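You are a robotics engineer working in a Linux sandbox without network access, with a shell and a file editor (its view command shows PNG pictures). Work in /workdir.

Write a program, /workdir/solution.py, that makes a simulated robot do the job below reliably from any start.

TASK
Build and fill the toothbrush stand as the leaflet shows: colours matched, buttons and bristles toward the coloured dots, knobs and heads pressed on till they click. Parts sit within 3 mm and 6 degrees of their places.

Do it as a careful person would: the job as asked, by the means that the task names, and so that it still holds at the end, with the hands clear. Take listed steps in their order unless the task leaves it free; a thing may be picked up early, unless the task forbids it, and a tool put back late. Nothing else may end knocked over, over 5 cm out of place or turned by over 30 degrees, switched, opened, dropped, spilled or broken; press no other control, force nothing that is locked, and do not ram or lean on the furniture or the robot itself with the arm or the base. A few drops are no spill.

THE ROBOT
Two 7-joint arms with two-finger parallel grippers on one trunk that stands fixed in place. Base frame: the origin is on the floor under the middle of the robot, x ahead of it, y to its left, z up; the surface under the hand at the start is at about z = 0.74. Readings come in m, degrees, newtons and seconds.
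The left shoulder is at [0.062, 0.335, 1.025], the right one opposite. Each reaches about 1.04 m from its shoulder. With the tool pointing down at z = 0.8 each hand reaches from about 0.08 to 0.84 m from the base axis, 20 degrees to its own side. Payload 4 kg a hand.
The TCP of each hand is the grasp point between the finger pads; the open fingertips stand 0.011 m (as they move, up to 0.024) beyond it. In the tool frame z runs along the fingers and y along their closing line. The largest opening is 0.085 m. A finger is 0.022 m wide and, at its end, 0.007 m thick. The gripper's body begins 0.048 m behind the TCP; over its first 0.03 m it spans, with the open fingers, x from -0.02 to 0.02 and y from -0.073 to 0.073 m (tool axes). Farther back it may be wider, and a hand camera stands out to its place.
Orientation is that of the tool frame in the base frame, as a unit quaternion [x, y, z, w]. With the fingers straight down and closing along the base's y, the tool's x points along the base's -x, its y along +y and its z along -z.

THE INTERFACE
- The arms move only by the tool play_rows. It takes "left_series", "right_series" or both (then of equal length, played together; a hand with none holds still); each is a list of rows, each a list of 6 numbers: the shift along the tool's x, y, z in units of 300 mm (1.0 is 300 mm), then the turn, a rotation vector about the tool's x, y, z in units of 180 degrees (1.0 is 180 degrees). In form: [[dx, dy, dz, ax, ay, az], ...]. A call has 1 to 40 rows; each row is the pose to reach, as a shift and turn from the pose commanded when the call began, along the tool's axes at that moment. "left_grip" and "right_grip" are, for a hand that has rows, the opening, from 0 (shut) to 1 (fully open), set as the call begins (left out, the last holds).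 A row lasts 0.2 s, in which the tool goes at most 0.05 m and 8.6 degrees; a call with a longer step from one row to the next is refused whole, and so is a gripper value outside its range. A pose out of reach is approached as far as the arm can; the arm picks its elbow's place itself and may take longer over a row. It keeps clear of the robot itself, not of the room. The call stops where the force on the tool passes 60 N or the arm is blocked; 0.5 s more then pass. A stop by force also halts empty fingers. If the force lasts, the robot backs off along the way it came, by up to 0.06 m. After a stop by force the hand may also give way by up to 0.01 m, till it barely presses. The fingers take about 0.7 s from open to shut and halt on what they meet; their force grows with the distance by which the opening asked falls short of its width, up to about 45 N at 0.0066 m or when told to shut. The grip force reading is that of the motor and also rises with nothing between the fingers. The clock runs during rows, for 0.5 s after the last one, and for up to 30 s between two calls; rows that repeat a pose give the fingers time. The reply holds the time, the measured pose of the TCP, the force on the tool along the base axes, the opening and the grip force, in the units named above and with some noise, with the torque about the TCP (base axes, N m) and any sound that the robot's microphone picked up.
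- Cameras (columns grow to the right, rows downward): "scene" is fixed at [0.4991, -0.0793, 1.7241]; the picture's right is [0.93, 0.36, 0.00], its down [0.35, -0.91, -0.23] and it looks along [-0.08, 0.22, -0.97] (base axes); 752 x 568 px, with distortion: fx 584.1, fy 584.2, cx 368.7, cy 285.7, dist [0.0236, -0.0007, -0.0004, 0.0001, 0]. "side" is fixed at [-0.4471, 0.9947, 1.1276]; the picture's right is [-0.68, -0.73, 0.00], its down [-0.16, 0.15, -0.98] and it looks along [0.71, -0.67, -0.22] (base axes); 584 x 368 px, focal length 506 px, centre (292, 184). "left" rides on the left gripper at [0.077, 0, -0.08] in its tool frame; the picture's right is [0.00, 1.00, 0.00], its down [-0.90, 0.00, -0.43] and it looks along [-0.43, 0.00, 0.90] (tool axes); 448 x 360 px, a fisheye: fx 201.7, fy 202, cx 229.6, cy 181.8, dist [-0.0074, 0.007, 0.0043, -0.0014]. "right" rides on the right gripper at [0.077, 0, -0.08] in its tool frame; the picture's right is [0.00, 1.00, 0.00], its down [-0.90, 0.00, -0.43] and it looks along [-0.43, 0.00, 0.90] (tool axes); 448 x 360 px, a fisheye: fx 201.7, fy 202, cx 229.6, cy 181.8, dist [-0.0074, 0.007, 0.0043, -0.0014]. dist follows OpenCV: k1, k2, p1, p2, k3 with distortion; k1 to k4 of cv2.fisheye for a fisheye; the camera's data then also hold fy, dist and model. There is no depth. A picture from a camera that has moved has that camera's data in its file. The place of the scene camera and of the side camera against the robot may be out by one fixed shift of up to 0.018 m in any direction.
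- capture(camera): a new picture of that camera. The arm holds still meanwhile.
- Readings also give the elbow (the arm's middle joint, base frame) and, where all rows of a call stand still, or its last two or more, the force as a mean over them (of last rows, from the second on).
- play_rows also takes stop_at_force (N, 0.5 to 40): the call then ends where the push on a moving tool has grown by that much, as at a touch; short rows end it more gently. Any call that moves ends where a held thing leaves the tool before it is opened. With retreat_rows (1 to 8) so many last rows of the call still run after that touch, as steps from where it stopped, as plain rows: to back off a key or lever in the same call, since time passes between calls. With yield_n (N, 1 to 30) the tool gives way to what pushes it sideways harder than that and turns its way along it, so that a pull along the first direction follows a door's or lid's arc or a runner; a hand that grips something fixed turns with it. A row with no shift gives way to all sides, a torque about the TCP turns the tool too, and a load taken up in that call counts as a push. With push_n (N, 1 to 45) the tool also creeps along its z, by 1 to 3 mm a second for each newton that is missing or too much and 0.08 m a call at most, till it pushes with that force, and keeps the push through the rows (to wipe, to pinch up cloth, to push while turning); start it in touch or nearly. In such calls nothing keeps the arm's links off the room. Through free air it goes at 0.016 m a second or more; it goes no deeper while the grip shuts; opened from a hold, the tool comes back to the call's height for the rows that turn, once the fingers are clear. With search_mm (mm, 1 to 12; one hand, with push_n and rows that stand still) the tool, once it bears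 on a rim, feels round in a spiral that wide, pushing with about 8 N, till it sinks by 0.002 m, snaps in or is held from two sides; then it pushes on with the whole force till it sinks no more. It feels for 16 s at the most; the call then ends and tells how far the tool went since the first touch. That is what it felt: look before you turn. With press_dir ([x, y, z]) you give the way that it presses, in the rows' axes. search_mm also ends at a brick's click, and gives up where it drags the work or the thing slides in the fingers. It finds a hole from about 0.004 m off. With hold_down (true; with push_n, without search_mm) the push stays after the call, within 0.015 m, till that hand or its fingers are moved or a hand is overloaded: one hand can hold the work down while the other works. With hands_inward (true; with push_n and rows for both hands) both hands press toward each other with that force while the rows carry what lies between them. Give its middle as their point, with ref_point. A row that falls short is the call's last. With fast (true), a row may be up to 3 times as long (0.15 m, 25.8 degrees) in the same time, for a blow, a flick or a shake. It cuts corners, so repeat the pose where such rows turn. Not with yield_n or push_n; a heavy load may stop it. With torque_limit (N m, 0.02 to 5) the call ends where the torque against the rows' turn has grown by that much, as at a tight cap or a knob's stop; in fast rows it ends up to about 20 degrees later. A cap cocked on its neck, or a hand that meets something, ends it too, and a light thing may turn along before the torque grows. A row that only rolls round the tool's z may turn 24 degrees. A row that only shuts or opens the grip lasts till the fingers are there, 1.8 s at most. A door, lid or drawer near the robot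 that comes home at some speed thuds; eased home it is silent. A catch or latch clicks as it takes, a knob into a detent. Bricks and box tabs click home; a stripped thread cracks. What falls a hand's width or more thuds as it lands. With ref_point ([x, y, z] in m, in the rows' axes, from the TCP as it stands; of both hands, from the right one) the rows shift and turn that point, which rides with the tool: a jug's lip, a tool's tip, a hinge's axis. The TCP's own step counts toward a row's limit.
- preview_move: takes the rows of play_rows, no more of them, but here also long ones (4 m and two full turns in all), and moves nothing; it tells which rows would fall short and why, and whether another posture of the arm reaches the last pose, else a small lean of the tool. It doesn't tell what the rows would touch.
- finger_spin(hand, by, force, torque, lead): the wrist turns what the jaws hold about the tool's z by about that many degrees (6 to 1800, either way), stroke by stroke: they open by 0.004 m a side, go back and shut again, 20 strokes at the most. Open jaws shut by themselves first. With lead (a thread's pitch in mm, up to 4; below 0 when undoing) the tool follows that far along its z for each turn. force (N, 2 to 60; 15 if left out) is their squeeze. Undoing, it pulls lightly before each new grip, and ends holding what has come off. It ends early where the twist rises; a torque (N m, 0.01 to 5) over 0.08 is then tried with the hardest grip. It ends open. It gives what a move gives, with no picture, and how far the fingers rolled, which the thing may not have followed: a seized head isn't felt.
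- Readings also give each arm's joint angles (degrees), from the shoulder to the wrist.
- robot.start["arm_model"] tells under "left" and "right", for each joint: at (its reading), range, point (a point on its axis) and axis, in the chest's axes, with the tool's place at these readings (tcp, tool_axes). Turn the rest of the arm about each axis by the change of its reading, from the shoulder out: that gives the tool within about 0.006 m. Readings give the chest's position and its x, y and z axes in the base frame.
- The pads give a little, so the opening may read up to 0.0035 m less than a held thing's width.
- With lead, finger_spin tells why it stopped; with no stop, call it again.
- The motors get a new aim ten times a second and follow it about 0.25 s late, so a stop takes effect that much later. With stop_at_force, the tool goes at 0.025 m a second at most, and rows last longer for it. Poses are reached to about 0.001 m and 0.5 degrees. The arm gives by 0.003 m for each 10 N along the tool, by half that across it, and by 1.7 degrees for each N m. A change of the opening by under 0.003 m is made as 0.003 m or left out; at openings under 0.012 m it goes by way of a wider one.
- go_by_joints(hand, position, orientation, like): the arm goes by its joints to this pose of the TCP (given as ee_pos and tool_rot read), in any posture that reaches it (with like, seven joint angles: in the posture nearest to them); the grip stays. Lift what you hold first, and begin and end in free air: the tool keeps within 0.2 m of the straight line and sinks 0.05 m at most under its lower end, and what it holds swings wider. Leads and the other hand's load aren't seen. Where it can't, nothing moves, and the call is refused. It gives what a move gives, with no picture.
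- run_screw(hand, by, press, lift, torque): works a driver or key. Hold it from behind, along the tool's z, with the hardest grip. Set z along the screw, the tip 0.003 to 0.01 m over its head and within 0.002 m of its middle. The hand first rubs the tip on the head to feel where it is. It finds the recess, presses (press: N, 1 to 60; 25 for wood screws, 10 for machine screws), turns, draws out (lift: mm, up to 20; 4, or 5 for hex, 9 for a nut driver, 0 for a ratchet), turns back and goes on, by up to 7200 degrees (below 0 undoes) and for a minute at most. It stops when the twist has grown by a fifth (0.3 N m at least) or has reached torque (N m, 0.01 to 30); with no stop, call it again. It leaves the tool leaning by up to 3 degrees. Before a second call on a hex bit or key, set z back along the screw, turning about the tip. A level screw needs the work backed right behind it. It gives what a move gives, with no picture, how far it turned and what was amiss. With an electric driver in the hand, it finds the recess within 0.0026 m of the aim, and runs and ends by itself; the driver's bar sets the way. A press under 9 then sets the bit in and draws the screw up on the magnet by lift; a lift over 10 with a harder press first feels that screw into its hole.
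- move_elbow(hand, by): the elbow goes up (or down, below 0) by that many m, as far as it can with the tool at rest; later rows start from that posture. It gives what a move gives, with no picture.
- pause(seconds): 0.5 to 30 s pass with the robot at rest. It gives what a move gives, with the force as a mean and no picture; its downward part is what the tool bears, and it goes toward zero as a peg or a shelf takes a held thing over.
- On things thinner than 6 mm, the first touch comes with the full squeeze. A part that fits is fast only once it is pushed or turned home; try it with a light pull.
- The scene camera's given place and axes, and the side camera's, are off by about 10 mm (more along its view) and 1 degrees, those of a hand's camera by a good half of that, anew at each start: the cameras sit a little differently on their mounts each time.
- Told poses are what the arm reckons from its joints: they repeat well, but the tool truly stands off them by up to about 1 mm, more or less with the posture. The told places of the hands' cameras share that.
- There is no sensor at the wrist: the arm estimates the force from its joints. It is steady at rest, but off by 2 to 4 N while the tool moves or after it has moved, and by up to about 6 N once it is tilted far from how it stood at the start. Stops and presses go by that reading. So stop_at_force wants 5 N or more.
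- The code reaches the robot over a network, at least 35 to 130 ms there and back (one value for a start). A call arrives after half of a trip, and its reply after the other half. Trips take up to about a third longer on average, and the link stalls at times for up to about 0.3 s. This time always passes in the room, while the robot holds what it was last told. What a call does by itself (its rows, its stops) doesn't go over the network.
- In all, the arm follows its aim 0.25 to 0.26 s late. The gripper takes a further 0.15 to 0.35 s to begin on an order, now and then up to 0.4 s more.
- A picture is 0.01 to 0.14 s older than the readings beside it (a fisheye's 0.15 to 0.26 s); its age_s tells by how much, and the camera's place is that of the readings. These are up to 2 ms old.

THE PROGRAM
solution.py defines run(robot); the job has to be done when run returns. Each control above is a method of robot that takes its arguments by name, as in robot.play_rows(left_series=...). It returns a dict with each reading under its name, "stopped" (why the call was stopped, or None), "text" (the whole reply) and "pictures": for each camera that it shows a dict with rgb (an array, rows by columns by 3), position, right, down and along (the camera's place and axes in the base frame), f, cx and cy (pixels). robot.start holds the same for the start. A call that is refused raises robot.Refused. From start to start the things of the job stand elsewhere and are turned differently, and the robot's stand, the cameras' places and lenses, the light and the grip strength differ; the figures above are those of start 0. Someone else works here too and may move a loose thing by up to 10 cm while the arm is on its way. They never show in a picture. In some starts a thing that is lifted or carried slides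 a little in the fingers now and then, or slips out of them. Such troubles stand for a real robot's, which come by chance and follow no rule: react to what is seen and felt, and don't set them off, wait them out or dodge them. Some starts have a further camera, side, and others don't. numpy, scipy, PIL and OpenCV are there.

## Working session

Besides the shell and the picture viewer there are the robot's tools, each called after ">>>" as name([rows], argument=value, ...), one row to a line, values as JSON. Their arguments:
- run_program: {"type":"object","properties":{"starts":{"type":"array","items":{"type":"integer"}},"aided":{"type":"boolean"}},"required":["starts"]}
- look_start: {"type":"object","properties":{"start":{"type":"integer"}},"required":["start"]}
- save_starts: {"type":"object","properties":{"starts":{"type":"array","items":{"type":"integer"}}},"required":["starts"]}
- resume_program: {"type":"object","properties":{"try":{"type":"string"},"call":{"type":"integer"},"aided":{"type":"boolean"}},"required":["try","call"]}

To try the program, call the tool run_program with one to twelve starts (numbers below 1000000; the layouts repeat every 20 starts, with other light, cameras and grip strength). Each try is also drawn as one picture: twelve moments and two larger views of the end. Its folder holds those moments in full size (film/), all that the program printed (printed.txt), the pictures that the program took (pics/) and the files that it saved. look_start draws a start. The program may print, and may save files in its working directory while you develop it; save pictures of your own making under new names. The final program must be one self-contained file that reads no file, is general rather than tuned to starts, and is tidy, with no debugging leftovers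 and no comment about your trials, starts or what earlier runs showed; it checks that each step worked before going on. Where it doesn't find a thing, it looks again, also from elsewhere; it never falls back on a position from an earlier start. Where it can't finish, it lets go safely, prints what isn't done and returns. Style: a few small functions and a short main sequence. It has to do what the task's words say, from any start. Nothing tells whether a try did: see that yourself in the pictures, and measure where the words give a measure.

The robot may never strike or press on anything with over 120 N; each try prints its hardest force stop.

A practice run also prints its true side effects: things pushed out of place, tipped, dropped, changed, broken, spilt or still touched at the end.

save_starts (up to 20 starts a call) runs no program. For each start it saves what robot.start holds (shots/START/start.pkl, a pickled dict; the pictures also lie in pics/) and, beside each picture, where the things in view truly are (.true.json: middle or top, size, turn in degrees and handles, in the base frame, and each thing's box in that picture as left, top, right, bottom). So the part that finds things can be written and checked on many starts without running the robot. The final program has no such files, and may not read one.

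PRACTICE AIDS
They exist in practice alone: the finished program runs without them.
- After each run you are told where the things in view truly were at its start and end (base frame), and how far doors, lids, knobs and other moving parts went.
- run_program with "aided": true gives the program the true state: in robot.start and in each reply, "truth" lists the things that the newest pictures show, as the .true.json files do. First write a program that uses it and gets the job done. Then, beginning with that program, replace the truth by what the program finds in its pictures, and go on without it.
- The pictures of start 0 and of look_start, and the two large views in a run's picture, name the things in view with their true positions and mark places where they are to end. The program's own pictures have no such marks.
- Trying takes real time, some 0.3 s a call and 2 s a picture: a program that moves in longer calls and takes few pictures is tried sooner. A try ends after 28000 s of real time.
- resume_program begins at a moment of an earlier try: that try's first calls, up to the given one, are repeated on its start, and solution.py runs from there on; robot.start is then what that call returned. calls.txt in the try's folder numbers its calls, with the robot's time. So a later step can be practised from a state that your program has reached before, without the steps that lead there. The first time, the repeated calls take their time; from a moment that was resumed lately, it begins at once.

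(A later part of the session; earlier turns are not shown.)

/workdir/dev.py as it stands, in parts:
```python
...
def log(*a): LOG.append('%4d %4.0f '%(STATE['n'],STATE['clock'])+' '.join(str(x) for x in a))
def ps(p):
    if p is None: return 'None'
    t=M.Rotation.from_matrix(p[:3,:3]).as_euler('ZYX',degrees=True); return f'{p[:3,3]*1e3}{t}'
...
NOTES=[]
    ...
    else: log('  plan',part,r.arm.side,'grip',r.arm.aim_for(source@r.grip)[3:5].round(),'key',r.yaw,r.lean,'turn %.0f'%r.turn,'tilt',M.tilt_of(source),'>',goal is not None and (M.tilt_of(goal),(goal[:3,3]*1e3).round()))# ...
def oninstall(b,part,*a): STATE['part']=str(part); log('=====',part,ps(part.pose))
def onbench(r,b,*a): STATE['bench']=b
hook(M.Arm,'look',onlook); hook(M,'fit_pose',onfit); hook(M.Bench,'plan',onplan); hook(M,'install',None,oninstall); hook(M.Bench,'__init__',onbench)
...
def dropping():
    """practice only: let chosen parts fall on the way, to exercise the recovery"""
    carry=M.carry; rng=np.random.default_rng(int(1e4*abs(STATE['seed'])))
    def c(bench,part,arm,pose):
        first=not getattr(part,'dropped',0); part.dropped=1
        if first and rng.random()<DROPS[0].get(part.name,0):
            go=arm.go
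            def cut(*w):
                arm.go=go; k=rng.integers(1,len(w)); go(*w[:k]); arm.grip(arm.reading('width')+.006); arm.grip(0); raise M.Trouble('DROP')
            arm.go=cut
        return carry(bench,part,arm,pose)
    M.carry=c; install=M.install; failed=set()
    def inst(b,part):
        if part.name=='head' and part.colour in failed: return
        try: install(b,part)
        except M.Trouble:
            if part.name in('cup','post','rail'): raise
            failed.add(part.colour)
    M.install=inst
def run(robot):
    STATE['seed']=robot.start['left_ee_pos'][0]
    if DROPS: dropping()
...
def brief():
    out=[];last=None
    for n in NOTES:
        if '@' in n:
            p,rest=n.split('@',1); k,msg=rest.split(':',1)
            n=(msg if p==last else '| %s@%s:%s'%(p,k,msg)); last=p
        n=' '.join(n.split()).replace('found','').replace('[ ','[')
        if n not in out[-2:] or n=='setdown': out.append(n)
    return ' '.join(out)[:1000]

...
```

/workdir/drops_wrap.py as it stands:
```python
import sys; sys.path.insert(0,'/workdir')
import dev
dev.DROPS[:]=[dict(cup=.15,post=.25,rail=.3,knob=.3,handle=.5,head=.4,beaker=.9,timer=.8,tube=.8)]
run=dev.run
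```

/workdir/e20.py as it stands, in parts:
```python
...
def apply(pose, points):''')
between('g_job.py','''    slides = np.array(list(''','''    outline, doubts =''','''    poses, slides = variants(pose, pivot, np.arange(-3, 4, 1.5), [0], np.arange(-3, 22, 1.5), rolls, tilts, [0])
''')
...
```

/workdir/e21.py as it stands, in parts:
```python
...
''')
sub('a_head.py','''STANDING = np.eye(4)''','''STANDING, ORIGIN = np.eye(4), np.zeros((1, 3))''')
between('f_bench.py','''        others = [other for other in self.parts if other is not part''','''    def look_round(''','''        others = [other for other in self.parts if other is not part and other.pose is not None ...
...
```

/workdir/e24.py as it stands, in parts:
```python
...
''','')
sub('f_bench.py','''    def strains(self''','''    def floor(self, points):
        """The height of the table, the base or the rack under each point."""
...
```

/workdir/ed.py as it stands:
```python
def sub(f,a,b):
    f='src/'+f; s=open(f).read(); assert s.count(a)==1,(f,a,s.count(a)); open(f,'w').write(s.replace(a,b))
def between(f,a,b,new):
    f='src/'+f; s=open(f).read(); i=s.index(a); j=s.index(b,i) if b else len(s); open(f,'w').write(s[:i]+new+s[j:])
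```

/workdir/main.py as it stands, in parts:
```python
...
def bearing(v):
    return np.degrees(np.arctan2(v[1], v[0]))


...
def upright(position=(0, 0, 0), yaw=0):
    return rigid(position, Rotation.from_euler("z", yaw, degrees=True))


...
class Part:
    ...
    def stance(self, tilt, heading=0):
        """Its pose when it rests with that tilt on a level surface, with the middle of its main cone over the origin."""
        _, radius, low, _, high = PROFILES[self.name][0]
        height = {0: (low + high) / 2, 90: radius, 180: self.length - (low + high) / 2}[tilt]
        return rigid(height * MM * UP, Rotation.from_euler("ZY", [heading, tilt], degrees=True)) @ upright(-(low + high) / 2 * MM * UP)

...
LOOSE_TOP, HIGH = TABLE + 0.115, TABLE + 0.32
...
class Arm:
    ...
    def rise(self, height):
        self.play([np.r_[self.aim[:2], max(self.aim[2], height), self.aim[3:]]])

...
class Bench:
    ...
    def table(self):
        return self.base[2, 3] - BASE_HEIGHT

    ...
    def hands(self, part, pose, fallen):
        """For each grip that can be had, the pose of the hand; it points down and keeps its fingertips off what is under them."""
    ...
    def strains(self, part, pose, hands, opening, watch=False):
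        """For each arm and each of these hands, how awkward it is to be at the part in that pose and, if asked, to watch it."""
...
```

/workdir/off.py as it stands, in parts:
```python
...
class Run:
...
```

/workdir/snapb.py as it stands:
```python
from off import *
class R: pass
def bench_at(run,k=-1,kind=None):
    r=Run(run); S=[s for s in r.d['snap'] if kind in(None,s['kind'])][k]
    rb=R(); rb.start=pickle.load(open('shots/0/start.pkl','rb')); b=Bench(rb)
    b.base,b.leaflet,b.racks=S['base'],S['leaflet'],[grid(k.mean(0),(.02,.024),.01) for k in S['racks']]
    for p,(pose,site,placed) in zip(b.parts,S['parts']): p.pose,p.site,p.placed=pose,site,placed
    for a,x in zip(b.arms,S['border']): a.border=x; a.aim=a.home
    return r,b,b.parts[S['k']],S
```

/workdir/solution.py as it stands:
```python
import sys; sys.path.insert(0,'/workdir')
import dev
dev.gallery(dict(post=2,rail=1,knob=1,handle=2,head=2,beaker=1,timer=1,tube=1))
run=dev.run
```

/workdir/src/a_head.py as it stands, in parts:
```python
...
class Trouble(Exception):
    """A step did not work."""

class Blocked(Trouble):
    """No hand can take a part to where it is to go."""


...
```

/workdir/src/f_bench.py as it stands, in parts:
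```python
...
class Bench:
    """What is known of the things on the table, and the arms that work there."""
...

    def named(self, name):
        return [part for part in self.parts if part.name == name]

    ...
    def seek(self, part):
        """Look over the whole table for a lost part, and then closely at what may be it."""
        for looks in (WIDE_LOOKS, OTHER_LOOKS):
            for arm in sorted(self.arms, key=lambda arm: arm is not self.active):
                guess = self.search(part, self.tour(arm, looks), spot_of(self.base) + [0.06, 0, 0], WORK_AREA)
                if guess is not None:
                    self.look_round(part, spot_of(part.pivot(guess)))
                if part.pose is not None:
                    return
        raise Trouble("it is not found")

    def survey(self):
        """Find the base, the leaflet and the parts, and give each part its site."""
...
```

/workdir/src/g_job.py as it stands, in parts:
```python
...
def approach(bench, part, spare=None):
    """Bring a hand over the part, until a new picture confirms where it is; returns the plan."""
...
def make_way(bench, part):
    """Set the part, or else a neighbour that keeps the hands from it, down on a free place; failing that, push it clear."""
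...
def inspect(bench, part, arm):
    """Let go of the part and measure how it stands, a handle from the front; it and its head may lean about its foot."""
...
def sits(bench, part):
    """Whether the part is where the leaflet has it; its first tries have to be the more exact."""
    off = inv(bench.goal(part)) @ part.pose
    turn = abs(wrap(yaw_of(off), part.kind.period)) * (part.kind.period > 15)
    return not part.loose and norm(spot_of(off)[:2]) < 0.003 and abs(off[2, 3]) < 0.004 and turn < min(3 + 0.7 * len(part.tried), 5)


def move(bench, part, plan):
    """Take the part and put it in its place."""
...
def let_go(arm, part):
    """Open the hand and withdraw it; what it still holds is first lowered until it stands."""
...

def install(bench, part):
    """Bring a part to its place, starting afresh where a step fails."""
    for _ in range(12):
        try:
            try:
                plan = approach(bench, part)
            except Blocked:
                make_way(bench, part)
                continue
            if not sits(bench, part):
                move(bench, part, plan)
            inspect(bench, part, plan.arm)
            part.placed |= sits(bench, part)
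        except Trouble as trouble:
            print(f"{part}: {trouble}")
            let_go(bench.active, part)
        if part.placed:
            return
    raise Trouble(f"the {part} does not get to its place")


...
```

```bash
cd /workdir && python - <<'E'
from ed import *
sub('a_head.py','''class Blocked(Trouble):''','''class Lost(Trouble):
    """A part is nowhere to be seen."""


class Blocked(Trouble):''')
sub('f_bench.py','raise Trouble("it is not found")','raise Lost("it is not found")')
sub('f_bench.py','''    def named(self, name):
        return [part for part in self.parts if part.name == name]''','''    def named(self, *names):
        return [part for part in self.parts if part.name in names]''')
between('g_job.py','def install(',None,'''def advance(bench, part):
    """Bring a part to its place or, where no hand can, make way for it."""
    try:
        plan = approach(bench, part)
    except Blocked:
        return make_way(bench, part)
    if not sits(bench, part):
        move(bench, part, plan)
    inspect(bench, part, plan.arm)
    part.placed |= sits(bench, part)


def install(bench, part):
    """Try a few times to get a part to its place, starting afresh where a step fails."""
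    for _ in range(5):
        if part.placed:
            return
        try:
            advance(bench, part)
        except Trouble as trouble:
            print(f"{part}: {trouble}")
            let_go(bench.active, part)
            if isinstance(trouble, Lost):
                return


def run(robot):
    bench = Bench(robot)
    try:
        bench.survey()
        for step in STEPS:
            parts = bench.named(*step)
            for part in 3 * parts:
                install(bench, part)
            if not all(part.placed for part in parts):
                raise Trouble("a part does not get to its place")
    except Trouble as trouble:
        print(f"Stopped: {trouble}. Not done: {', '.join(str(part) for part in bench.parts if not part.placed)}")
    bench.active.rise(HIGH)
''')
sub('g_job.py','PECKS =','''STEPS = (["cup"], ["post"], ["rail"], ["knob"], ["handle"], ["head"], ["beaker", "timer", "tube"])
PECKS =''')
E
python build.py; (OMP_NUM_THREADS=1 python syn.py 0 0 1 2 3 4 5 6 7 8 9 & OMP_NUM_THREADS=1 python syn.py 0 10 11 12 13 14 15 16 17 18 19; wait)
```

```text
0 base [418.01 149.49] ttim l15>15/-16, ttub r-290>0/-16
10 base [468.01  -0.51] ghan l317>-20/-24, ttim r-90>-15/-16, ttub r-309>0/-16
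1 base [468.01 -50.51] rcup l285>270/-24, kkno r-180>-180/-16, ghan l317>-20/-24, bbea l315>0/-16, ttim r-60>-15/-16
11 base [468.01  -0.51] ghan l317>-20/-24, ttim r-45>-15/-16
2 base [418.01  49.49] rcup l195>195/-16, gcup l315>255/-16, ttim r-75>-15/-16, ttub r9>0/-16
12 base [468.01  -0.51] gcup l195>270/16, ghan l317>-20/-24, rhea l4>0/-16, ttim l0>0/-16
3 base [418.01  49.49] bbea l150>15/-16, ttim r-75>-15/-16, ttub r-145>0/-16
4 base [418.01  -0.51] rcup l195>195/-16, ghan l317>-20/-24, bbea l285>15/-24, ttim r-165>-15/-16, ttub r-302>0/-16
13 base [418.01  49.49] False, blue cup NOPLAN, pcup l225>270/-16, ttim r-255>-15/-16, ttub r-273>0/-16
5 base [418.01 -50.51] kkno r-180>-210/-16, ghan l307>-30/-16, ttim r-120>-15/-16, ttub r-330>0/-16
14 base [468.01  -0.51] gcup l315>270/-16, ghan l317>-20/-24, ttim r-165>-15/-16, ttub r-79>0/-16
6 base [418.01  -0.51] ghan l317>-20/-24, ttim r-135>-15/-16
15 base [518.01 -50.51] gcup l135>90/24, ghan l317>-20/-24, phan l11>20/-24, ttim r-75>-15/-16, True, tube NOPLAN
7 base [518.01  99.49] bcup l315>285/-24, ghea r-70>-90/16, bhea l-15>0/-16, ttim l285>0/-16, ttub r-231>0/-16
16 base [418.01  -0.51] ghan l317>-20/-24, ttim r-60>-15/-16, ttub r-296>0/-16
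8 base [418.01  -0.51] rcup l165>165/-16, ghan l317>-20/-24, ttim r-90>-15/-16, ttub l-16>0/-16
17 base [518.01 -50.51] ghan l317>-20/-24, phan l11>20/-24, ttim r-300>-15/-16, ttub r-165>0/-16
9 base [468.01  -0.51] pcup l285>285/-16, kkno r-120>-105/32, ghan l317>-20/-24, ttub r-19>0/-16
18 base [418.01 149.49] pcup l195>255/-16, ttim r-90>0/-16, ttub r-97>0/-16
19 base [418.01 149.49] gcup l120>90/-16, ttim l270>15/-16
```

```bash
cd /workdir && python - <<'E'
s=open('dev.py').read()
a=s.index("    M.carry=c; install=M.install; failed=set()"); b=s.index("def run(robot):")
s=s[:a]+'''    M.carry=c
    def run(robot):
        b=M.Bench(robot); b.survey()
        for step in M.STEPS:
            parts=[p for p in b.named(*step) if p.name!='head' or any(h.placed and h.colour==p.colour for h in b.named('handle'))]
            for p in 2*parts: M.install(b,p)
            NOTES.extend('FAILED %s'%p for p in parts if not p.placed)
            if step[0] in('cup','post','rail') and not all(p.placed for p in parts): break
    M.run=run
'''+s[b:]
s=s.replace("def oninstall(b,part,*a): STATE['part']=str(part); log('=====',part,ps(part.pose))","def oninstall(b,part,*a):\n    if not part.placed: STATE['part']=str(part); log('=====',part,ps(part.pose))")
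s=s.replace("return ' '.join(out)[:1000]","return ' '.join(out)[:1500]")
open('dev.py','w').write(s)
E
cp drops_wrap.py solution.py; cat lg
```

```text
#!/bin/bash
# lg RUN FROM TO [all]
awk -v a=$2 -v b=$3 '$1>=a && $1<=b' runs/$1/log.txt | if [ -z "$4" ]; then grep -v '^ *[0-9]* *[0-9]*     [lr] play  ' | grep -v 'fit locate'; else cat; fi | sed 's/  */ /g' | cut -c1-210
```

>>> run_program(starts=[80,81,82,83], aided=true)

```text
start 80: the program ran to its end; ended at 2996 s after 1714 calls; force stops 0; side effects: tb handle3 on the floor; picture: runs/035_start80/film.png
truly, at the start (base frame, m): square post middle [0.405, -0.059, 0.796], turned -90.0 degrees; square post middle [0.405, -0.121, 0.796], turned -90.0 degrees; brush rail middle [0.301, 0.118, 0.745], turned -85.0 degrees; blue drip cup middle [0.549, 0.169, 0.751], turned 57.0 degrees; blue toothbrush handle middle [0.5, 0.413, 0.824], turned -78.0 degrees; green drip cup middle [0.572, 0.322, 0.751], turned -92.0 degrees; green toothbrush handle middle [0.5, 0.529, 0.824], turned -115.0 degrees; red drip cup middle [0.274, 0.52, 0.751], turned -83.0 degrees; red toothbrush handle middle [0.5, 0.355, 0.824], turned -60.0 degrees; purple drip cup middle [0.354, 0.447, 0.751], turned 120.0 degrees; purple toothbrush handle middle [0.5, 0.471, 0.824], turned -98.0 degrees; rinsing beaker middle [0.289, 0.356, 0.776], turned 15.0 degrees; mint toothpaste middle [0.564, 0.04, 0.795], turned -20.0 degrees; sand timer middle [0.289, -0.158, 0.78], turned 139.0 degrees; post knob middle [0.567, -0.126, 0.75], turned -75.0 degrees; post knob middle [0.293, -0.093, 0.75], turned 110.0 degrees
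truly, at the end (base frame, m): square post middle [0.454, 0.278, 0.8], turned -180.0 degrees; square post middle [0.454, 0.022, 0.8], turned -179.0 degrees; brush rail middle [0.454, 0.15, 0.835], turned -90.0 degrees; blue drip cup middle [0.454, 0.228, 0.759], turned 57.0 degrees; blue toothbrush handle middle [0.454, 0.227, 0.831], turned -90.0 degrees; green drip cup middle [0.454, 0.176, 0.759], turned -138.0 degrees; green toothbrush handle middle [0.455, 0.175, 0.831], turned -91.0 degrees; red drip cup middle [0.454, 0.124, 0.759], turned -84.0 degrees; red toothbrush handle middle [0.454, 0.123, 0.831], turned -92.0 degrees; purple drip cup middle [0.453, 0.072, 0.759], turned 150.0 degrees; purple toothbrush handle middle [-0.304, 0.531, 0.013], turned 98.0 degrees; rinsing beaker middle [0.387, 0.236, 0.784], turned -170.0 degrees; mint toothpaste middle [0.387, 0.149, 0.803], turned -90.0 degrees; sand timer middle [0.387, 0.07, 0.788], turned -54.0 degrees; post knob middle [0.559, -0.438, 0.75], turned 115.0 degrees; post knob middle [0.454, 0.278, 0.851], turned 110.0 degrees
cpu 249 clock 2996 placed 17 | post@217:3pecks | knob@259:DROP [617 -24 762]/180 [616 -24 762]/180 setdown [561 -441 761]/180 setdown [560 -320 761]/180 [560 -319 761]/180 slid setdown [560 -443 760]/180 [560 -443 761]/180 slid setdown [562 -322 761]/180 slid setdown [565 -434 760]/180 [565 -434 761]/180 setdown [561 -319 761]/180 [561 -320 761]/180 setdown [559 -440 761]/180 slid setdown [560 -322 761]/180 [561 -321 761]/180 setdown [559 -438 761]/180 FAILED knob | green handle@748:slid | blue handle@771:DROP [450 365 753]/90 [450 365 752]/90 slid setdown [559 169 752]/90 setdown [361 439 740]/0 [361 439 739]/0 | purple handle@919:DROP 2pecks setdown None it is not  FAILED purple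 handle | green head@1135:DROP [472 79 842]/0 [472 79 841]/0 | beaker@1236:DROP [278 420 764]/90 [279 420 764]/90 it is not between the setdown [319 440 738]/0 [319 441 740]/0 | timer@1364:DROP [207 -234 756]/90 [166 -167 753]/90 [214 -233 755]/90 [214 -233 756]/90 [215 -233 755]/90 [166 -171 751]/90 [166 -171 752]/90 setdown [327 -283 756]/90 [327 -284 755]/90 [326 -284 755]/90 [275 -222 755]/90 [326 -283 755]/90 the right hand did not [326 -283 756]/90 slid setdown the right hand did not | beaker@1669:setdown

start 81: the program ran to its end; ended at 3195 s after 1832 calls; force stops 0; side effects: tb handle0 on the floor; picture: runs/035_start81/film.png
truly, at the start (base frame, m): square post middle [0.455, -0.259, 0.796], turned -90.0 degrees; square post middle [0.455, -0.321, 0.796], turned -90.0 degrees; brush rail middle [0.317, -0.118, 0.745], turned -78.0 degrees; blue drip cup middle [0.427, 0.289, 0.751], turned -17.0 degrees; blue toothbrush handle middle [0.55, 0.213, 0.824], turned -78.0 degrees; green drip cup middle [0.332, 0.108, 0.751], turned -94.0 degrees; green toothbrush handle middle [0.55, 0.329, 0.824], turned -115.0 degrees; red drip cup middle [0.709, 0.215, 0.751], turned -106.0 degrees; red toothbrush handle middle [0.55, 0.155, 0.824], turned -60.0 degrees; purple drip cup middle [0.28, 0.263, 0.751], turned 3.0 degrees; purple toothbrush handle middle [0.55, 0.271, 0.824], turned -98.0 degrees; rinsing beaker middle [0.645, 0.026, 0.776], turned 64.0 degrees; mint toothpaste middle [0.433, -0.381, 0.795], turned -49.0 degrees; sand timer middle [0.64, -0.15, 0.78], turned -82.0 degrees; post knob middle [0.525, -0.45, 0.75], turned -173.0 degrees; post knob middle [0.283, -0.317, 0.75], turned 129.0 degrees
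truly, at the end (base frame, m): square post middle [0.504, 0.078, 0.8], turned 180.0 degrees; square post middle [0.504, -0.178, 0.8], turned 180.0 degrees; brush rail middle [0.504, -0.05, 0.835], turned -90.0 degrees; blue drip cup middle [0.503, 0.028, 0.759], turned -17.0 degrees; blue toothbrush handle middle [0.277, 0.089, 0.013], turned -153.0 degrees; green drip cup middle [0.504, -0.024, 0.759], turned -110.0 degrees; green toothbrush handle middle [0.504, -0.024, 0.831], turned -90.0 degrees; red drip cup middle [0.504, -0.076, 0.759], turned -105.0 degrees; red toothbrush handle middle [0.504, -0.076, 0.831], turned -89.0 degrees; purple drip cup middle [0.503, -0.128, 0.759], turned 89.0 degrees; purple toothbrush handle middle [0.074, 0.161, 0.059], turned 77.0 degrees; rinsing beaker middle [0.437, 0.035, 0.784], turned 12.0 degrees; mint toothpaste middle [0.437, -0.049, 0.803], turned -90.0 degrees; sand timer middle [0.44, -0.116, 0.79], turned -161.0 degrees; post knob middle [0.504, -0.178, 0.851], turned -85.0 degrees; post knob middle [0.504, 0.078, 0.851], turned 149.0 degrees
cpu 265 clock 3195 placed 16 | knob@262:DROP [523 -292 744]/0 [524 -293 744]/0 it slipped out of the [369 -223 741]/0 [369 -222 741]/0 | red handle@417:DROP [420 141 754]/90 it slipped out of the [393 142 753]/90 [393 142 754]/90 slid 2pecks setdown [366 255 753]/90 [365 255 753]/90 slid setdown [319 441 740]/0 [319 441 741]/0 | blue handle@638:DROP None it is not  | purple handle@738:it slipped out of the None it is not  | blue handle@886:it is not  None | purple handle@949:it is not  FAILED blue handle FAILED purple handle | beaker@1042:DROP [556 -82 764]/90 DROP [256 348 756]/90 [256 348 755]/90 push something is in the fi [564 -138 765]/90 [564 -139 765]/90 nopush [565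 -138 764]/90 [564 -138 765]/90 | timer@1198:it slipped out of the [402 164 757]/90 [336 210 756]/90 setdown [274 -224 756]/90 [273 -223 756]/90 setdown [324 205 755]/90 [272 145 755]/90 [324 205 756]/90 [324 205 754]/90 [272 145 755]/90 [324 207 761]/90 [272 144 755]/90 slid setdown [319 443 740]/0 [320 443 740]/0 | tube@1483:DROP [356 -189 755]/90 [356 -189 757]/90 setdown [331 324 756]/90 setdown [401 251 757]/90 [401 250 756]/90 it is not between the nopush [564 -138 763]/90 [564 -138 765]/90 | beaker@1672:setdown [343 -228 765]/90 slid setdown [319 440 740]/0 | tube@1784:setdown [319 439 741]/0

start 82: the program ran to its end; ended at 3797 s after 2228 calls; force stops 0; side effects: none; picture: runs/035_start82/film.png
truly, at the start (base frame, m): square post middle [0.405, -0.159, 0.796], turned -90.0 degrees; square post middle [0.405, -0.221, 0.796], turned -90.0 degrees; brush rail middle [0.261, 0.049, 0.745], turned -79.0 degrees; blue drip cup middle [0.424, 0.482, 0.751], turned -10.0 degrees; blue toothbrush handle middle [0.5, 0.313, 0.824], turned -78.0 degrees; green drip cup middle [0.42, 0.365, 0.751], turned -179.0 degrees; green toothbrush handle middle [0.5, 0.429, 0.824], turned -115.0 degrees; red drip cup middle [0.231, 0.372, 0.751], turned 56.0 degrees; red toothbrush handle middle [0.5, 0.255, 0.824], turned -60.0 degrees; purple drip cup middle [0.401, 0.263, 0.751], turned 34.0 degrees; purple toothbrush handle middle [0.5, 0.371, 0.824], turned -98.0 degrees; rinsing beaker middle [0.58, 0.296, 0.776], turned 55.0 degrees; mint toothpaste middle [0.581, -0.093, 0.795], turned -81.0 degrees; sand timer middle [0.458, -0.263, 0.78], turned 136.0 degrees; post knob middle [0.276, -0.179, 0.75], turned 24.0 degrees; post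 knob middle [0.553, -0.003, 0.75], turned 11.0 degrees
truly, at the end (base frame, m): square post middle [0.454, 0.178, 0.8], turned -180.0 degrees; square post middle [0.454, -0.078, 0.8], turned 0.0 degrees; brush rail middle [0.454, 0.05, 0.835], turned -90.0 degrees; blue drip cup middle [0.454, 0.129, 0.759], turned -55.0 degrees; blue toothbrush handle middle [0.455, 0.129, 0.831], turned -91.0 degrees; green drip cup middle [0.453, 0.077, 0.759], turned 90.0 degrees; green toothbrush handle middle [0.454, 0.077, 0.831], turned -90.0 degrees; red drip cup middle [0.454, 0.024, 0.759], turned 56.0 degrees; red toothbrush handle middle [0.454, 0.024, 0.831], turned -90.0 degrees; purple drip cup middle [0.453, -0.028, 0.759], turned -44.0 degrees; purple toothbrush handle middle [0.453, -0.027, 0.831], turned -91.0 degrees; rinsing beaker middle [0.387, 0.135, 0.784], turned 148.0 degrees; mint toothpaste middle [0.279, -0.403, 0.751], turned -7.0 degrees; sand timer middle [0.387, -0.029, 0.788], turned 108.0 degrees; post knob middle [0.454, -0.078, 0.851], turned 24.0 degrees; post knob middle [0.454, 0.178, 0.851], turned 12.0 degrees
cpu 265 clock 3797 placed 18 | green cup@124:it is not between the | purple cup@193:DROP [397 55 777]/90 [385 49 778]/180 [397 55 778]/90 [378 45 770]/90 setdown [554 109 759]/90 [553 109 758]/90 setdown [321 438 739]/0 | post@372:DROP [460 -126 749]/90 [460 -127 749]/90 setdown [589 155 750]/90 [589 155 749]/90 setdown [320 440 739]/0 [320 440 740]/0 | rail@546:DROP [260 48 739]/0 [261 48 739]/0 | red handle@683:DROP [518 185 740]/0 | green handle@745:DROP None [762 407 755]/90 [764 409 754]/90 [764 409 753]/90 setdown [319 441 740]/0 [319 442 740]/0 | green head@969:DROP [495 -185 750]/0 [495 -185 749]/0 DROP [408 -280 756]/90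 [408 -281 756]/90 | tube@1052:setdown [336 -321 755]/90 | green head@1088:DROP [331 -409 753]/90 [341 -329 761]/90 push something is in the fi [505 -201 750]/0 [505 -201 749]/0 push [504 -201 749]/0 [505 -201 748]/0 push [504 -201 750]/0 [505 -201 748]/0 push [504 -202 748]/0 [505 -201 749]/0 push [504 -201 749]/0 | purple head@1285:DROP [491 -229 749]/0 [492 -230 749]/0 4pecks push None [455 -161 750]/0 [433 -155 744]/0 [429 -151 730]/0 None | green head@1500:it is not  FAILED green head [749 283 741]/0 [749 283 740]/0 | beaker@1582:DROP [588 179 764]/90 setdown [581 -471 764]/90 [581 -471 765]/90 slid setdown [559 -440 741]/0 [560 -439 741]/0 | timer@1739:slid setdown [513 -384 755]/90 [564 -445 755]/90 setdown [399 -439 739]/0 | tube@1853:setdown [316 -451 753]/90 [315 -451 755]/90 setdown [327 -326 754]/90 [326 -326 755]/90 setdown [316 -449 753]/90 [316 -449 755]/90 the fing

start 83: the program ran to its end; ended at 2132 s after 1093 calls; force stops 0; side effects: none; picture: runs/035_start83/film.png
truly, at the start (base frame, m): square post middle [0.405, -0.159, 0.796], turned -90.0 degrees; square post middle [0.405, -0.221, 0.796], turned -90.0 degrees; brush rail middle [0.287, 0.044, 0.745], turned -89.0 degrees; blue drip cup middle [0.296, 0.443, 0.751], turned 79.0 degrees; blue toothbrush handle middle [0.5, 0.313, 0.824], turned -78.0 degrees; green drip cup middle [0.546, 0.133, 0.751], turned 154.0 degrees; green toothbrush handle middle [0.5, 0.429, 0.824], turned -115.0 degrees; red drip cup middle [0.404, 0.357, 0.751], turned 127.0 degrees; red toothbrush handle middle [0.5, 0.255, 0.824], turned -60.0 degrees; purple drip cup middle [0.581, 0.377, 0.751], turned 58.0 degrees; purple toothbrush handle middle [0.5, 0.371, 0.824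], turned -98.0 degrees; rinsing beaker middle [0.246, 0.249, 0.776], turned -166.0 degrees; mint toothpaste middle [0.594, -0.308, 0.795], turned 125.0 degrees; sand timer middle [0.642, -0.198, 0.78], turned -15.0 degrees; post knob middle [0.418, -0.36, 0.75], turned 111.0 degrees; post knob middle [0.351, -0.285, 0.75], turned -131.0 degrees
truly, at the end (base frame, m): square post middle [0.412, -0.188, 0.79], turned -82.0 degrees; square post middle [0.401, -0.228, 0.797], turned -90.0 degrees; brush rail middle [0.287, 0.044, 0.745], turned -89.0 degrees; blue drip cup middle [0.454, 0.128, 0.759], turned 90.0 degrees; blue toothbrush handle middle [0.5, 0.313, 0.824], turned -78.0 degrees; green drip cup middle [0.453, 0.076, 0.759], turned 154.0 degrees; green toothbrush handle middle [0.5, 0.429, 0.824], turned -115.0 degrees; red drip cup middle [0.454, 0.025, 0.759], turned 128.0 degrees; red toothbrush handle middle [0.5, 0.255, 0.824], turned -60.0 degrees; purple drip cup middle [0.454, -0.029, 0.759], turned 119.0 degrees; purple toothbrush handle middle [0.5, 0.371, 0.824], turned -98.0 degrees; rinsing beaker middle [0.246, 0.249, 0.776], turned -166.0 degrees; mint toothpaste middle [0.594, -0.308, 0.795], turned 125.0 degrees; sand timer middle [0.642, -0.198, 0.78], turned -15.0 degrees; post knob middle [0.32, -0.44, 0.75], turned 111.0 degrees; post knob middle [0.479, -0.439, 0.75], turned -71.0 degrees
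cpu 264 clock 2132 placed 4 | blue cup@150:DROP [439 157 760]/0 | post@237:DROP [405 -236 751]/0 None [403 -235 744]/0 [405 -237 744]/0 | knob@319:setdown setdown push None [399 -236 745]/0 [401 -236 745]/0 push [389 -234 745]/0 [388 -235 746]/0 push | post@441:something is in the fi something is in the fi push [404 -142 763]/90 [393 -242 745]/0 push [392 -236 744]/0 [394 -232 752]/0 push [391 -235 744]/0 None [391 -236 744]/0 [394 -127 776]/90 [391 -237 744]/0 None [391 -236 745]/0 [390 -236 743]/0 [390 -236 745]/0 push [394 -237 744]/0 None [393 -238 743]/0 [394 -237 746]/0 [394 -236 746]/0 push [388 -235 745]/0 None [388 -236 745]/0 [388 -234 745]/0 [388 -235 745]/0 [388 -234 746]/0 the fingers missed it [390 -234 744]/0 None [404 -152 755]/0 [390 -234 745]/0 [389 -234 744]/0 something is in the fi [390 -236 744]/0 [390 -236 745]/0 [389 -236 744]/0 [390 -236 744]/0 [390 -236 745]/0 something is in the fi [396 -235 754]/0 [390 -237 745]/0 something is in the fi [391 -236 744]/0 FAILED post
```

```bash
cd /workdir && cat > t65.py <<'E'
from snapb import *
import sys
r=Run(sys.argv[1]); W=[s for s in r.d['snap'] if s['kind']=='way']
if len(sys.argv)==2:
    for k,s in enumerate(W): p=s['parts'][s['k']][0]; print(k,s['n'],s['k'],(p[:3,3]*1e3).round(),'tilt %.0f head %.0f'%(np.degrees(np.arccos(p[2,2])),bearing(p[:3,2])))
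for a in sys.argv[2:]:
    r,b,part,S=bench_at(sys.argv[1],int(a),'way')
    H=b.hands(part,part.pose,True); P=b.strains(part,part.pose,H,part.opening,True)
    print(a,part,np.round(part.pose,2),'hands',sorted({(k[1],round(k[2])) for k in H}),'\n ok',sorted({(k[0].side[0],k[2],round(k[3])) for k,v in P.items() if v<np.inf}))
    for tilt in (0,90):
        place=upright([.4,-.4,b.table()])@part.stance(tilt,130); H=b.hands(part,place,True); P=b.strains(part,place,H,part.opening)
        print(' ->',tilt,'hands',sorted({(k[1],round(k[2])) for k in H}),'\n   ok',sorted({(k[0].side[0],k[2],round(k[3])) for k,v in P.items() if v<np.inf}))
E
python t65.py 035_start80; python t65.py 035_start80 1;  python t65.py 035_start82
```

```text
0 285 7 [616. -24. 762.] tilt 145 head -10
1 326 7 [ 561. -441.  761.] tilt 177 head -125
2 368 7 [ 560. -319.  761.] tilt 178 head -167
3 408 7 [ 560. -443.  761.] tilt 177 head -149
4 492 7 [ 562. -322.  761.] tilt 178 head -133
5 534 7 [ 565. -434.  761.] tilt 177 head -135
6 576 7 [ 561. -320.  761.] tilt 177 head -102
7 623 7 [ 559. -440.  761.] tilt 177 head -111
8 669 7 [ 561. -321.  761.] tilt 178 head -116
9 796 11 [450. 365. 752.] tilt 90 head -174
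10 837 11 [559. 169. 752.] tilt 90 head 90
11 1261 17 [279. 420. 764.] tilt 87 head 108
12 1276 17 [279. 420. 764.] tilt 87 head 109
13 1291 17 [279. 420. 764.] tilt 87 head 109
14 1306 17 [279. 420. 764.] tilt 87 head 108
15 1392 18 [ 166. -167.  753.] tilt 87 head -57
16 1423 18 [ 214. -233.  756.] tilt 92 head 127
17 1517 18 [ 327. -284.  755.] tilt 90 head 130
18 1576 18 [ 326. -283.  755.] tilt 90 head 130
19 1648 17 [319. 441. 740.] tilt 0 head 8
1 knob [[-1.   -0.01 -0.03  0.56]
 [-0.    1.   -0.04 -0.44]
 [ 0.03 -0.04 -1.    0.76]
 [ 0.    0.    0.    1.  ]] hands [(-158, 8), (-135, 8), (135, 8), (158, 8), (180, 8)] 
 ok [('r', -158, 8), ('r', -135, 8), ('r', 135, 8), ('r', 158, 8), ('r', 180, 8)]
 -> 0 hands [(-45, 13), (45, 13)] 
   ok [('r', -45, 13), ('r', 45, 13)]
 -> 90 hands [(-135, 8), (-115, 8), (-110, 4), (-95, 8), (-90, 4), (-85, 13), (-70, 4), (-65, 13), (-45, 13), (45, 13), (65, 13), (70, 4), (85, 13), (90, 4), (95, 8), (110, 4), (115, 8), (135, 8)] 
   ok [('r', -95, 8), ('r', -90, 4), ('r', -85, 13), ('r', -70, 4), ('r', -65, 13), ('r', 65, 13), ('r', 70, 4), ('r', 85, 13), ('r', 90, 4), ('r', 95, 8)]
0 221 3 [385.  49. 778.] tilt 171 head -164
1 289 3 [553. 109. 758.] tilt 91 head 50
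2 399 4 [ 460. -127.  749.] tilt 89 head 22
3 443 4 [589. 155. 749.] tilt 90 head -129
4 808 10 [764. 409. 753.] tilt 90 head 148
5 994 14 [ 495. -185.  749.] tilt 0 head -176
6 1034 14 [ 495. -185.  749.] tilt 0 head -176
7 1074 14 [ 495. -185.  749.] tilt 0 head -176
8 1113 14 [ 495. -185.  749.] tilt 0 head -176
9 1123 15 [ 505. -201.  750.] tilt 0 head 57
10 1151 15 [ 505. -201.  749.] tilt 0 head -106
11 1181 15 [ 505. -201.  748.] tilt 0 head 64
12 1209 15 [ 505. -201.  748.] tilt 0 head -21
13 1237 15 [ 505. -201.  749.] tilt 0 head -45
14 1363 14 [ 495. -185.  749.] tilt 0 head -176
15 1608 17 [588. 179. 764.] tilt 87 head -122
16 1655 17 [ 581. -471.  765.] tilt 88 head 130
17 1721 18 [ 341. -329.  761.] tilt 94 head -97
18 1766 18 [ 564. -445.  755.] tilt 90 head 130
19 1834 19 [ 336. -321.  755.] tilt 96 head 136
20 1876 19 [ 315. -451.  755.] tilt 98 head 88
21 1918 19 [ 326. -326.  755.] tilt 98 head 130
22 1958 19 [ 316. -449.  755.] tilt 98 head 89
23 1975 19 [ 316. -449.  755.] tilt 98 head 89
24 2043 19 [ 329. -322.  754.] tilt 98 head 135
25 2085 19 [ 318. -447.  755.] tilt 98 head 90
26 2101 19 [ 318. -447.  755.] tilt 98 head 91
27 2171 19 [ 328. -327.  754.] tilt 98 head 131
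28 2211 19 [ 322. -451.  755.] tilt 98 head 92
```

```bash
cd /workdir && grep -n "TROUBLE\|REFUSED" runs/035_start80/log.txt | cut -c1-200; ./lg 035_start80 905 945 all | cut -c1-190
```

```text
424: 259  393 TROUBLE in put DROP
477: 285  436 TROUBLE in approach no hand can take it to its place
577: 326  512 TROUBLE in approach no hand can take it to its place
676: 368  597 TROUBLE in approach no hand can take it to its place
776: 408  670 TROUBLE in approach no hand can take it to its place
929: 492  820 TROUBLE in approach no hand can take it to its place
1032: 534  901 TROUBLE in approach no hand can take it to its place
1134: 576  987 TROUBLE in approach no hand can take it to its place
1238: 623 1097 TROUBLE in approach no hand can take it to its place
1341: 669 1202 TROUBLE in approach no hand can take it to its place
1558: 771 1385 TROUBLE in put DROP
1605: 796 1425 TROUBLE in approach no hand can take it to its place
1677: 837 1505 TROUBLE in approach no hand can take it to its place
1808: 919 1662 TROUBLE in put DROP
1902:1020 1812 TROUBLE in approach it is not found
1956:1083 1887 TROUBLE in approach it is not found
2041:1135 1961 TROUBLE in put DROP
2188:1236 2097 TROUBLE in put DROP
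2243:1261 2138 TROUBLE in approach no hand can take it to its place
2262:1273 2160 TROUBLE in take it is not between the fingers
2267:1276 2171 TROUBLE in approach no hand can take it to its place
2286:1288 2194 TROUBLE in take it is not between the fingers
2291:1291 2205 TROUBLE in approach no hand can take it to its place
2310:1303 2227 TROUBLE in take it is not between the fingers
2315:1306 2238 TROUBLE in approach no hand can take it to its place
2387:1364 2343 TROUBLE in put DROP
2436:1392 2398 TROUBLE in approach no hand can take it to its place
2482:1420 2446 TROUBLE in approach no hand can take it to its place
2487:1423 2453 TROUBLE in approach no hand can take it to its place
2631:1517 2627 TROUBLE in approach no hand can take it to its place
2713:1573 2726 TROUBLE in approach the right hand did not arrive: out of reach
2718:1576 2735 TROUBLE in approach no hand can take it to its place
2780:1620 2813 TROUBLE in make_way the right hand did not arrive: stopped in row 13 (right hand): the arm was blocked (upper arm on something outside); the commanded pose is now the measured one
2832:1648 2871 TROUBLE in approach no hand can take it to its place
 905 1639 l play [459.7 349.6 952. ] F [-0.1 1.9 -0.1] w37.5 g0 q3467 [-21. 99. 64. -6.] 
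 906 1644 l play [496.9 470.4 947.8] F [ 2.3 -0.2 -0.4] w37.5 g0 q3467 [-55. 99. 59. 132.] 
 907 1645 l play {'left_grip': 0.447} [496.9 470.3 947.9] F [ 2.3 -0.2 -0.6] w37.5 g0 q3467 [-55. 99. 59. 132.] 
 909 1646 view 183 left
 909 1646 fit standing purple handle.body [183] sup 0.86 d [ 2. 1.3 -0. ] [ 0. -0. 0.] -> [499.2 470.6 745.6] 0.0
 909 1646 fit standing purple handle.outline [183] sup 0.84 d [ 0.1 0.1 -0. ] [ 0. -0. 1.3] -> [499.3 470.7 745.6] -6.7
 909 1646 fit standing purple handle.outline [183] sup 0.86 d [ 0. 0. -0.] [ 0. -0. 0.3] -> [499.3 470.7 745.6] -6.5
 909 1646 fit standing purple handle.body [183] sup 0.34 d [ 0.8 0.2 -0. ] [-0. 0. -0.] -> [492. 465.5 745.6] -0.0
 909 1646 fit standing purple handle.outline [183] sup 0.56 d [-0.3 0.1 -0. ] [ -0. 0. -19.7] -> [492.1 465.2 745.6] 96.3
 909 1646 fit standing purple handle.outline [183] sup 0.56 d [ 0. -0.2 -0. ] [ -0. 0. -19.9] -> [492.2 465.3 745.6] 92.4
 909 1646 fit standing purple handle.body [183] sup 0.50 d [-0.1 0. 0. ] [0. 0. 0.] -> [503.1 473.3 745.6] 0.0
 909 1646 fit standing purple handle.outline [183] sup 0.55 d [-0.3 2. -0. ] [-0. -0. 1.5] -> [501.4 472.2 745.6] 117.5
 909 1646 fit standing purple handle.outline [183] sup 0.86 d [-1.9 -1.7 -0. ] [ 0. -0. 0.1] -> [499.3 470.7 745.6] -6.4
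 909 1646 fit standing purple handle.body [183] sup 0.84 d [ 0.1 -0.6 -0. ] [ 0. -0. -0.] -> [499.2 470.7 745.6] -6.8
 909 1646 fit standing purple handle.outline [183] sup 0.87 d [ 0.1 0.1 -0. ] [ 0. -0. -0.] -> [499.3 470.7 745.6] -6.9
 909 1646 fit standing purple handle.outline [183] sup 0.86 d [-0. 0. -0.] [ 0. -0. 0.1] -> [499.3 470.7 745.6] -6.8
 909 1646 plan purple handle left grip [34. -8.] key 40 -8 turn 0 tilt 0 > False
 910 1648 l play [497.3 468.8 947.9] F [ 2.8 1.7 -0.4] w37.5 g0 q3467 [-55. 99. 59. 132.] 
 911 1648 l play {'left_grip': 0.447} [497.3 468.8 947.9] F [ 2.8 1.7 -0.3] w37.5 g0 q3467 [-55. 99. 59. 132.] 
 912 1650 l play [497.3 468.8 947.9] F [ 2.8 1.7 -0.3] w37.5 g0 q3467 [-55. 99. 59. 132.] 
 913 1654 l play {'stop_at_force': 7} [497.3 469.4 867.2] F [ 1.6 0.1 -1. ] w37.5 g0 q3467 [-48. 106. 48. 125.] 
 913 1654 gap -0.3
 915 1655 view 184 left
 915 1655 fit take purple handle.outline [184] sup 0.87 d [-1. -0.8 -0.1] [ 0. 0. -0.6] -> [498.3 469.9 745.5] -7.0
 916 1656 l play {'left_grip': 0.0} [497.4 469.7 867.7] F [ 1.6 0.2 -0.9] w26.0 g40 q3467 [-48. 106. 48. 125.] 
 917 1660 l play [ 457.2 105. 1047.4] F [1. 1.7 0.5] w26.0 g40 q3467 [-54. 83. 82. 84.] 
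 918 1661 l play {'left_grip': 0.376} [ 457.1 105. 1048.2] F [1.4 1.2 0.2] w31.5 g0 q3467 [-54. 83. 82. 83.] 
 919 1662 l play {'left_grip': 0.0} [ 457.1 105. 1048.2] F [1.5 1.3 0.2] w20.0 g40 q3467 [-54. 83. 82. 83.] 
 919 1662 TROUBLE in put DROP
 920 1666 l play [496.7 469.6 997.1] F [ 1.6 0.2 -0.3] w18.9 g40 q3467 [-58. 94. 66. 136.] 
 922 1667 view 185 left
 922 1667 fit seen_in_hand purple handle.outline [185] sup 0.12 d [-0. -0. -0.] [-0. 0.2 -0. ] -> [497.7 469.7 875.5] -6.6
 922 1667 fit seen_in_hand purple handle.outline [185] sup 0.18 d [-0.1 -1.2 1. ] [0.1 0.6 8.1] -> [497.8 468.4 874.4] -14.7
 922 1667 inhand [-0. 0. 0.] [0. 0. 0.]
 923 1668 l play [497.9 469.3 963.1] F [-0.4 -0.2 -0.2] w18.9 g40 q3467 [-56. 98. 61. 134.] 
 924 1672 l play {'stop_at_force': 7} [497.5 469.6 912.6] F [-0.9 -0.5 -0.2] w18.9 g40 q3467 [-52. 103. 54. 130.] 
 925 1675 l play {'stop_at_force': 7} [497.2 470.5 892.5] F [ 1.7 1.2 -1.4] w18.4 g40 q3467 [-50. 104. 51. 128.] ['stopped in row 12 (left hand): TOUCH']
 925 1675 gap 28.8
 926 1676 l play [497.7 468.8 896.7] F [ 1.5 0.6 -0.8] w18.4 g39 q3467 [-51. 104. 52. 128.] 
 927 1679 l play {'stop_at_force': 7} [498.1 468.6 869.2] F [1.6 1.3 2.6] w4.4 g37 q3467 [-48. 106. 47. 125.] ['stopped in row 14 (left hand): TOUCH']
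 927 1679 gap 5.5
 928 1681 l play {'left_grip': 0.447} [497.2 469.2 869.2] F [2.3 1.6 1. ] w38.0 g0 q3467 [-48. 106. 47. 125.] 
 928 1681 PRINT purple handle: DROP
 929 1682 l play {'left_grip': 0.588} [497.3 469.1 869.3] F [2.3 1.5 1. ] w49.9 g0 q3467 [-48. 106. 47. 125.] 
 930 1684 l play [ 497.4 468.5 1060. ] F [1.2 1.2 1.3] w49.9 g0 q3467 [-59. 86. 75. 141.] ['heard: thud']
 931 1687 l go_b [ 379.7 400.3 1100.5] F [ 1.1 1.7 -0.8] w49.9 g0 q3467 [ -5. 94. 84. 122.] 
 931 1687 plan purple handle left grip [33. -8.] key 40 -8 turn 0 tilt 0 > False
 932 1690 l play [496.1 468.5 948.5] F [ 0.3 1.7 -0.5] w49.9 g0 q3467 [ -2. 100. 51. 160.] 
 933 1692 l play {'left_grip': 0.447} [496.1 468.4 948.5] F [ 0.3 1.7 -0.5] w38.0 g0 q3467 [ -2. 100. 51. 160.] 
 935 1692 view 186 left
 935 1692 fit standing purple handle.body [186] sup 0.02 d [-0.5 -1.9 0. ] [ 0. 0. -0.] -> [497.6 468.1 745.5] -7.0
 935 1692 fit standing purple handle.outline [186] sup 0.02 d [-0.1 0.6 0. ] [-0. -0. 0.] -> [497.1 467.7 745.5] 117.0
 935 1692 fit standing purple handle.outline [186] sup 0.04 d [ 0.7 -0.8 0. ] [ 0. 0. -0.8] -> [497.6 468.7 745.5] 116.2
 936 1694 l play [ 496. 468.3 1060.4] F [ 1.7 1.3 -0.9] w38.0 g0 q3467 [ -4. 87. 71. 162.] 
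 937 1695 l play {'left_grip': 1.0} [ 496.4 468.5 1060. ] F [ 2.8 0.5 -0.6] w85.1 g0 q3467 [ -4. 87. 71. 162.] 
 938 1698 l play [ 493.6 360. 1060.2] F [1.7 1.6 0.7] w85.1 g0 q3467 [ 2. 83. 80. 96.] 
 940 1699 view 187 left
 941 1704 l play [ 603.3 503.2 1059.3] F [0.8 1. 0.3] w85.1 g0 q3467 [26. 51. 94. 10.] 
 943 1705 view 188 left
 944 1709 l play [ 431.2 557. 1059.7] F [ 1.9 -0.8 0.2] w85.1 g0 q3467 [ 56. 84. 83. -78.] 
```

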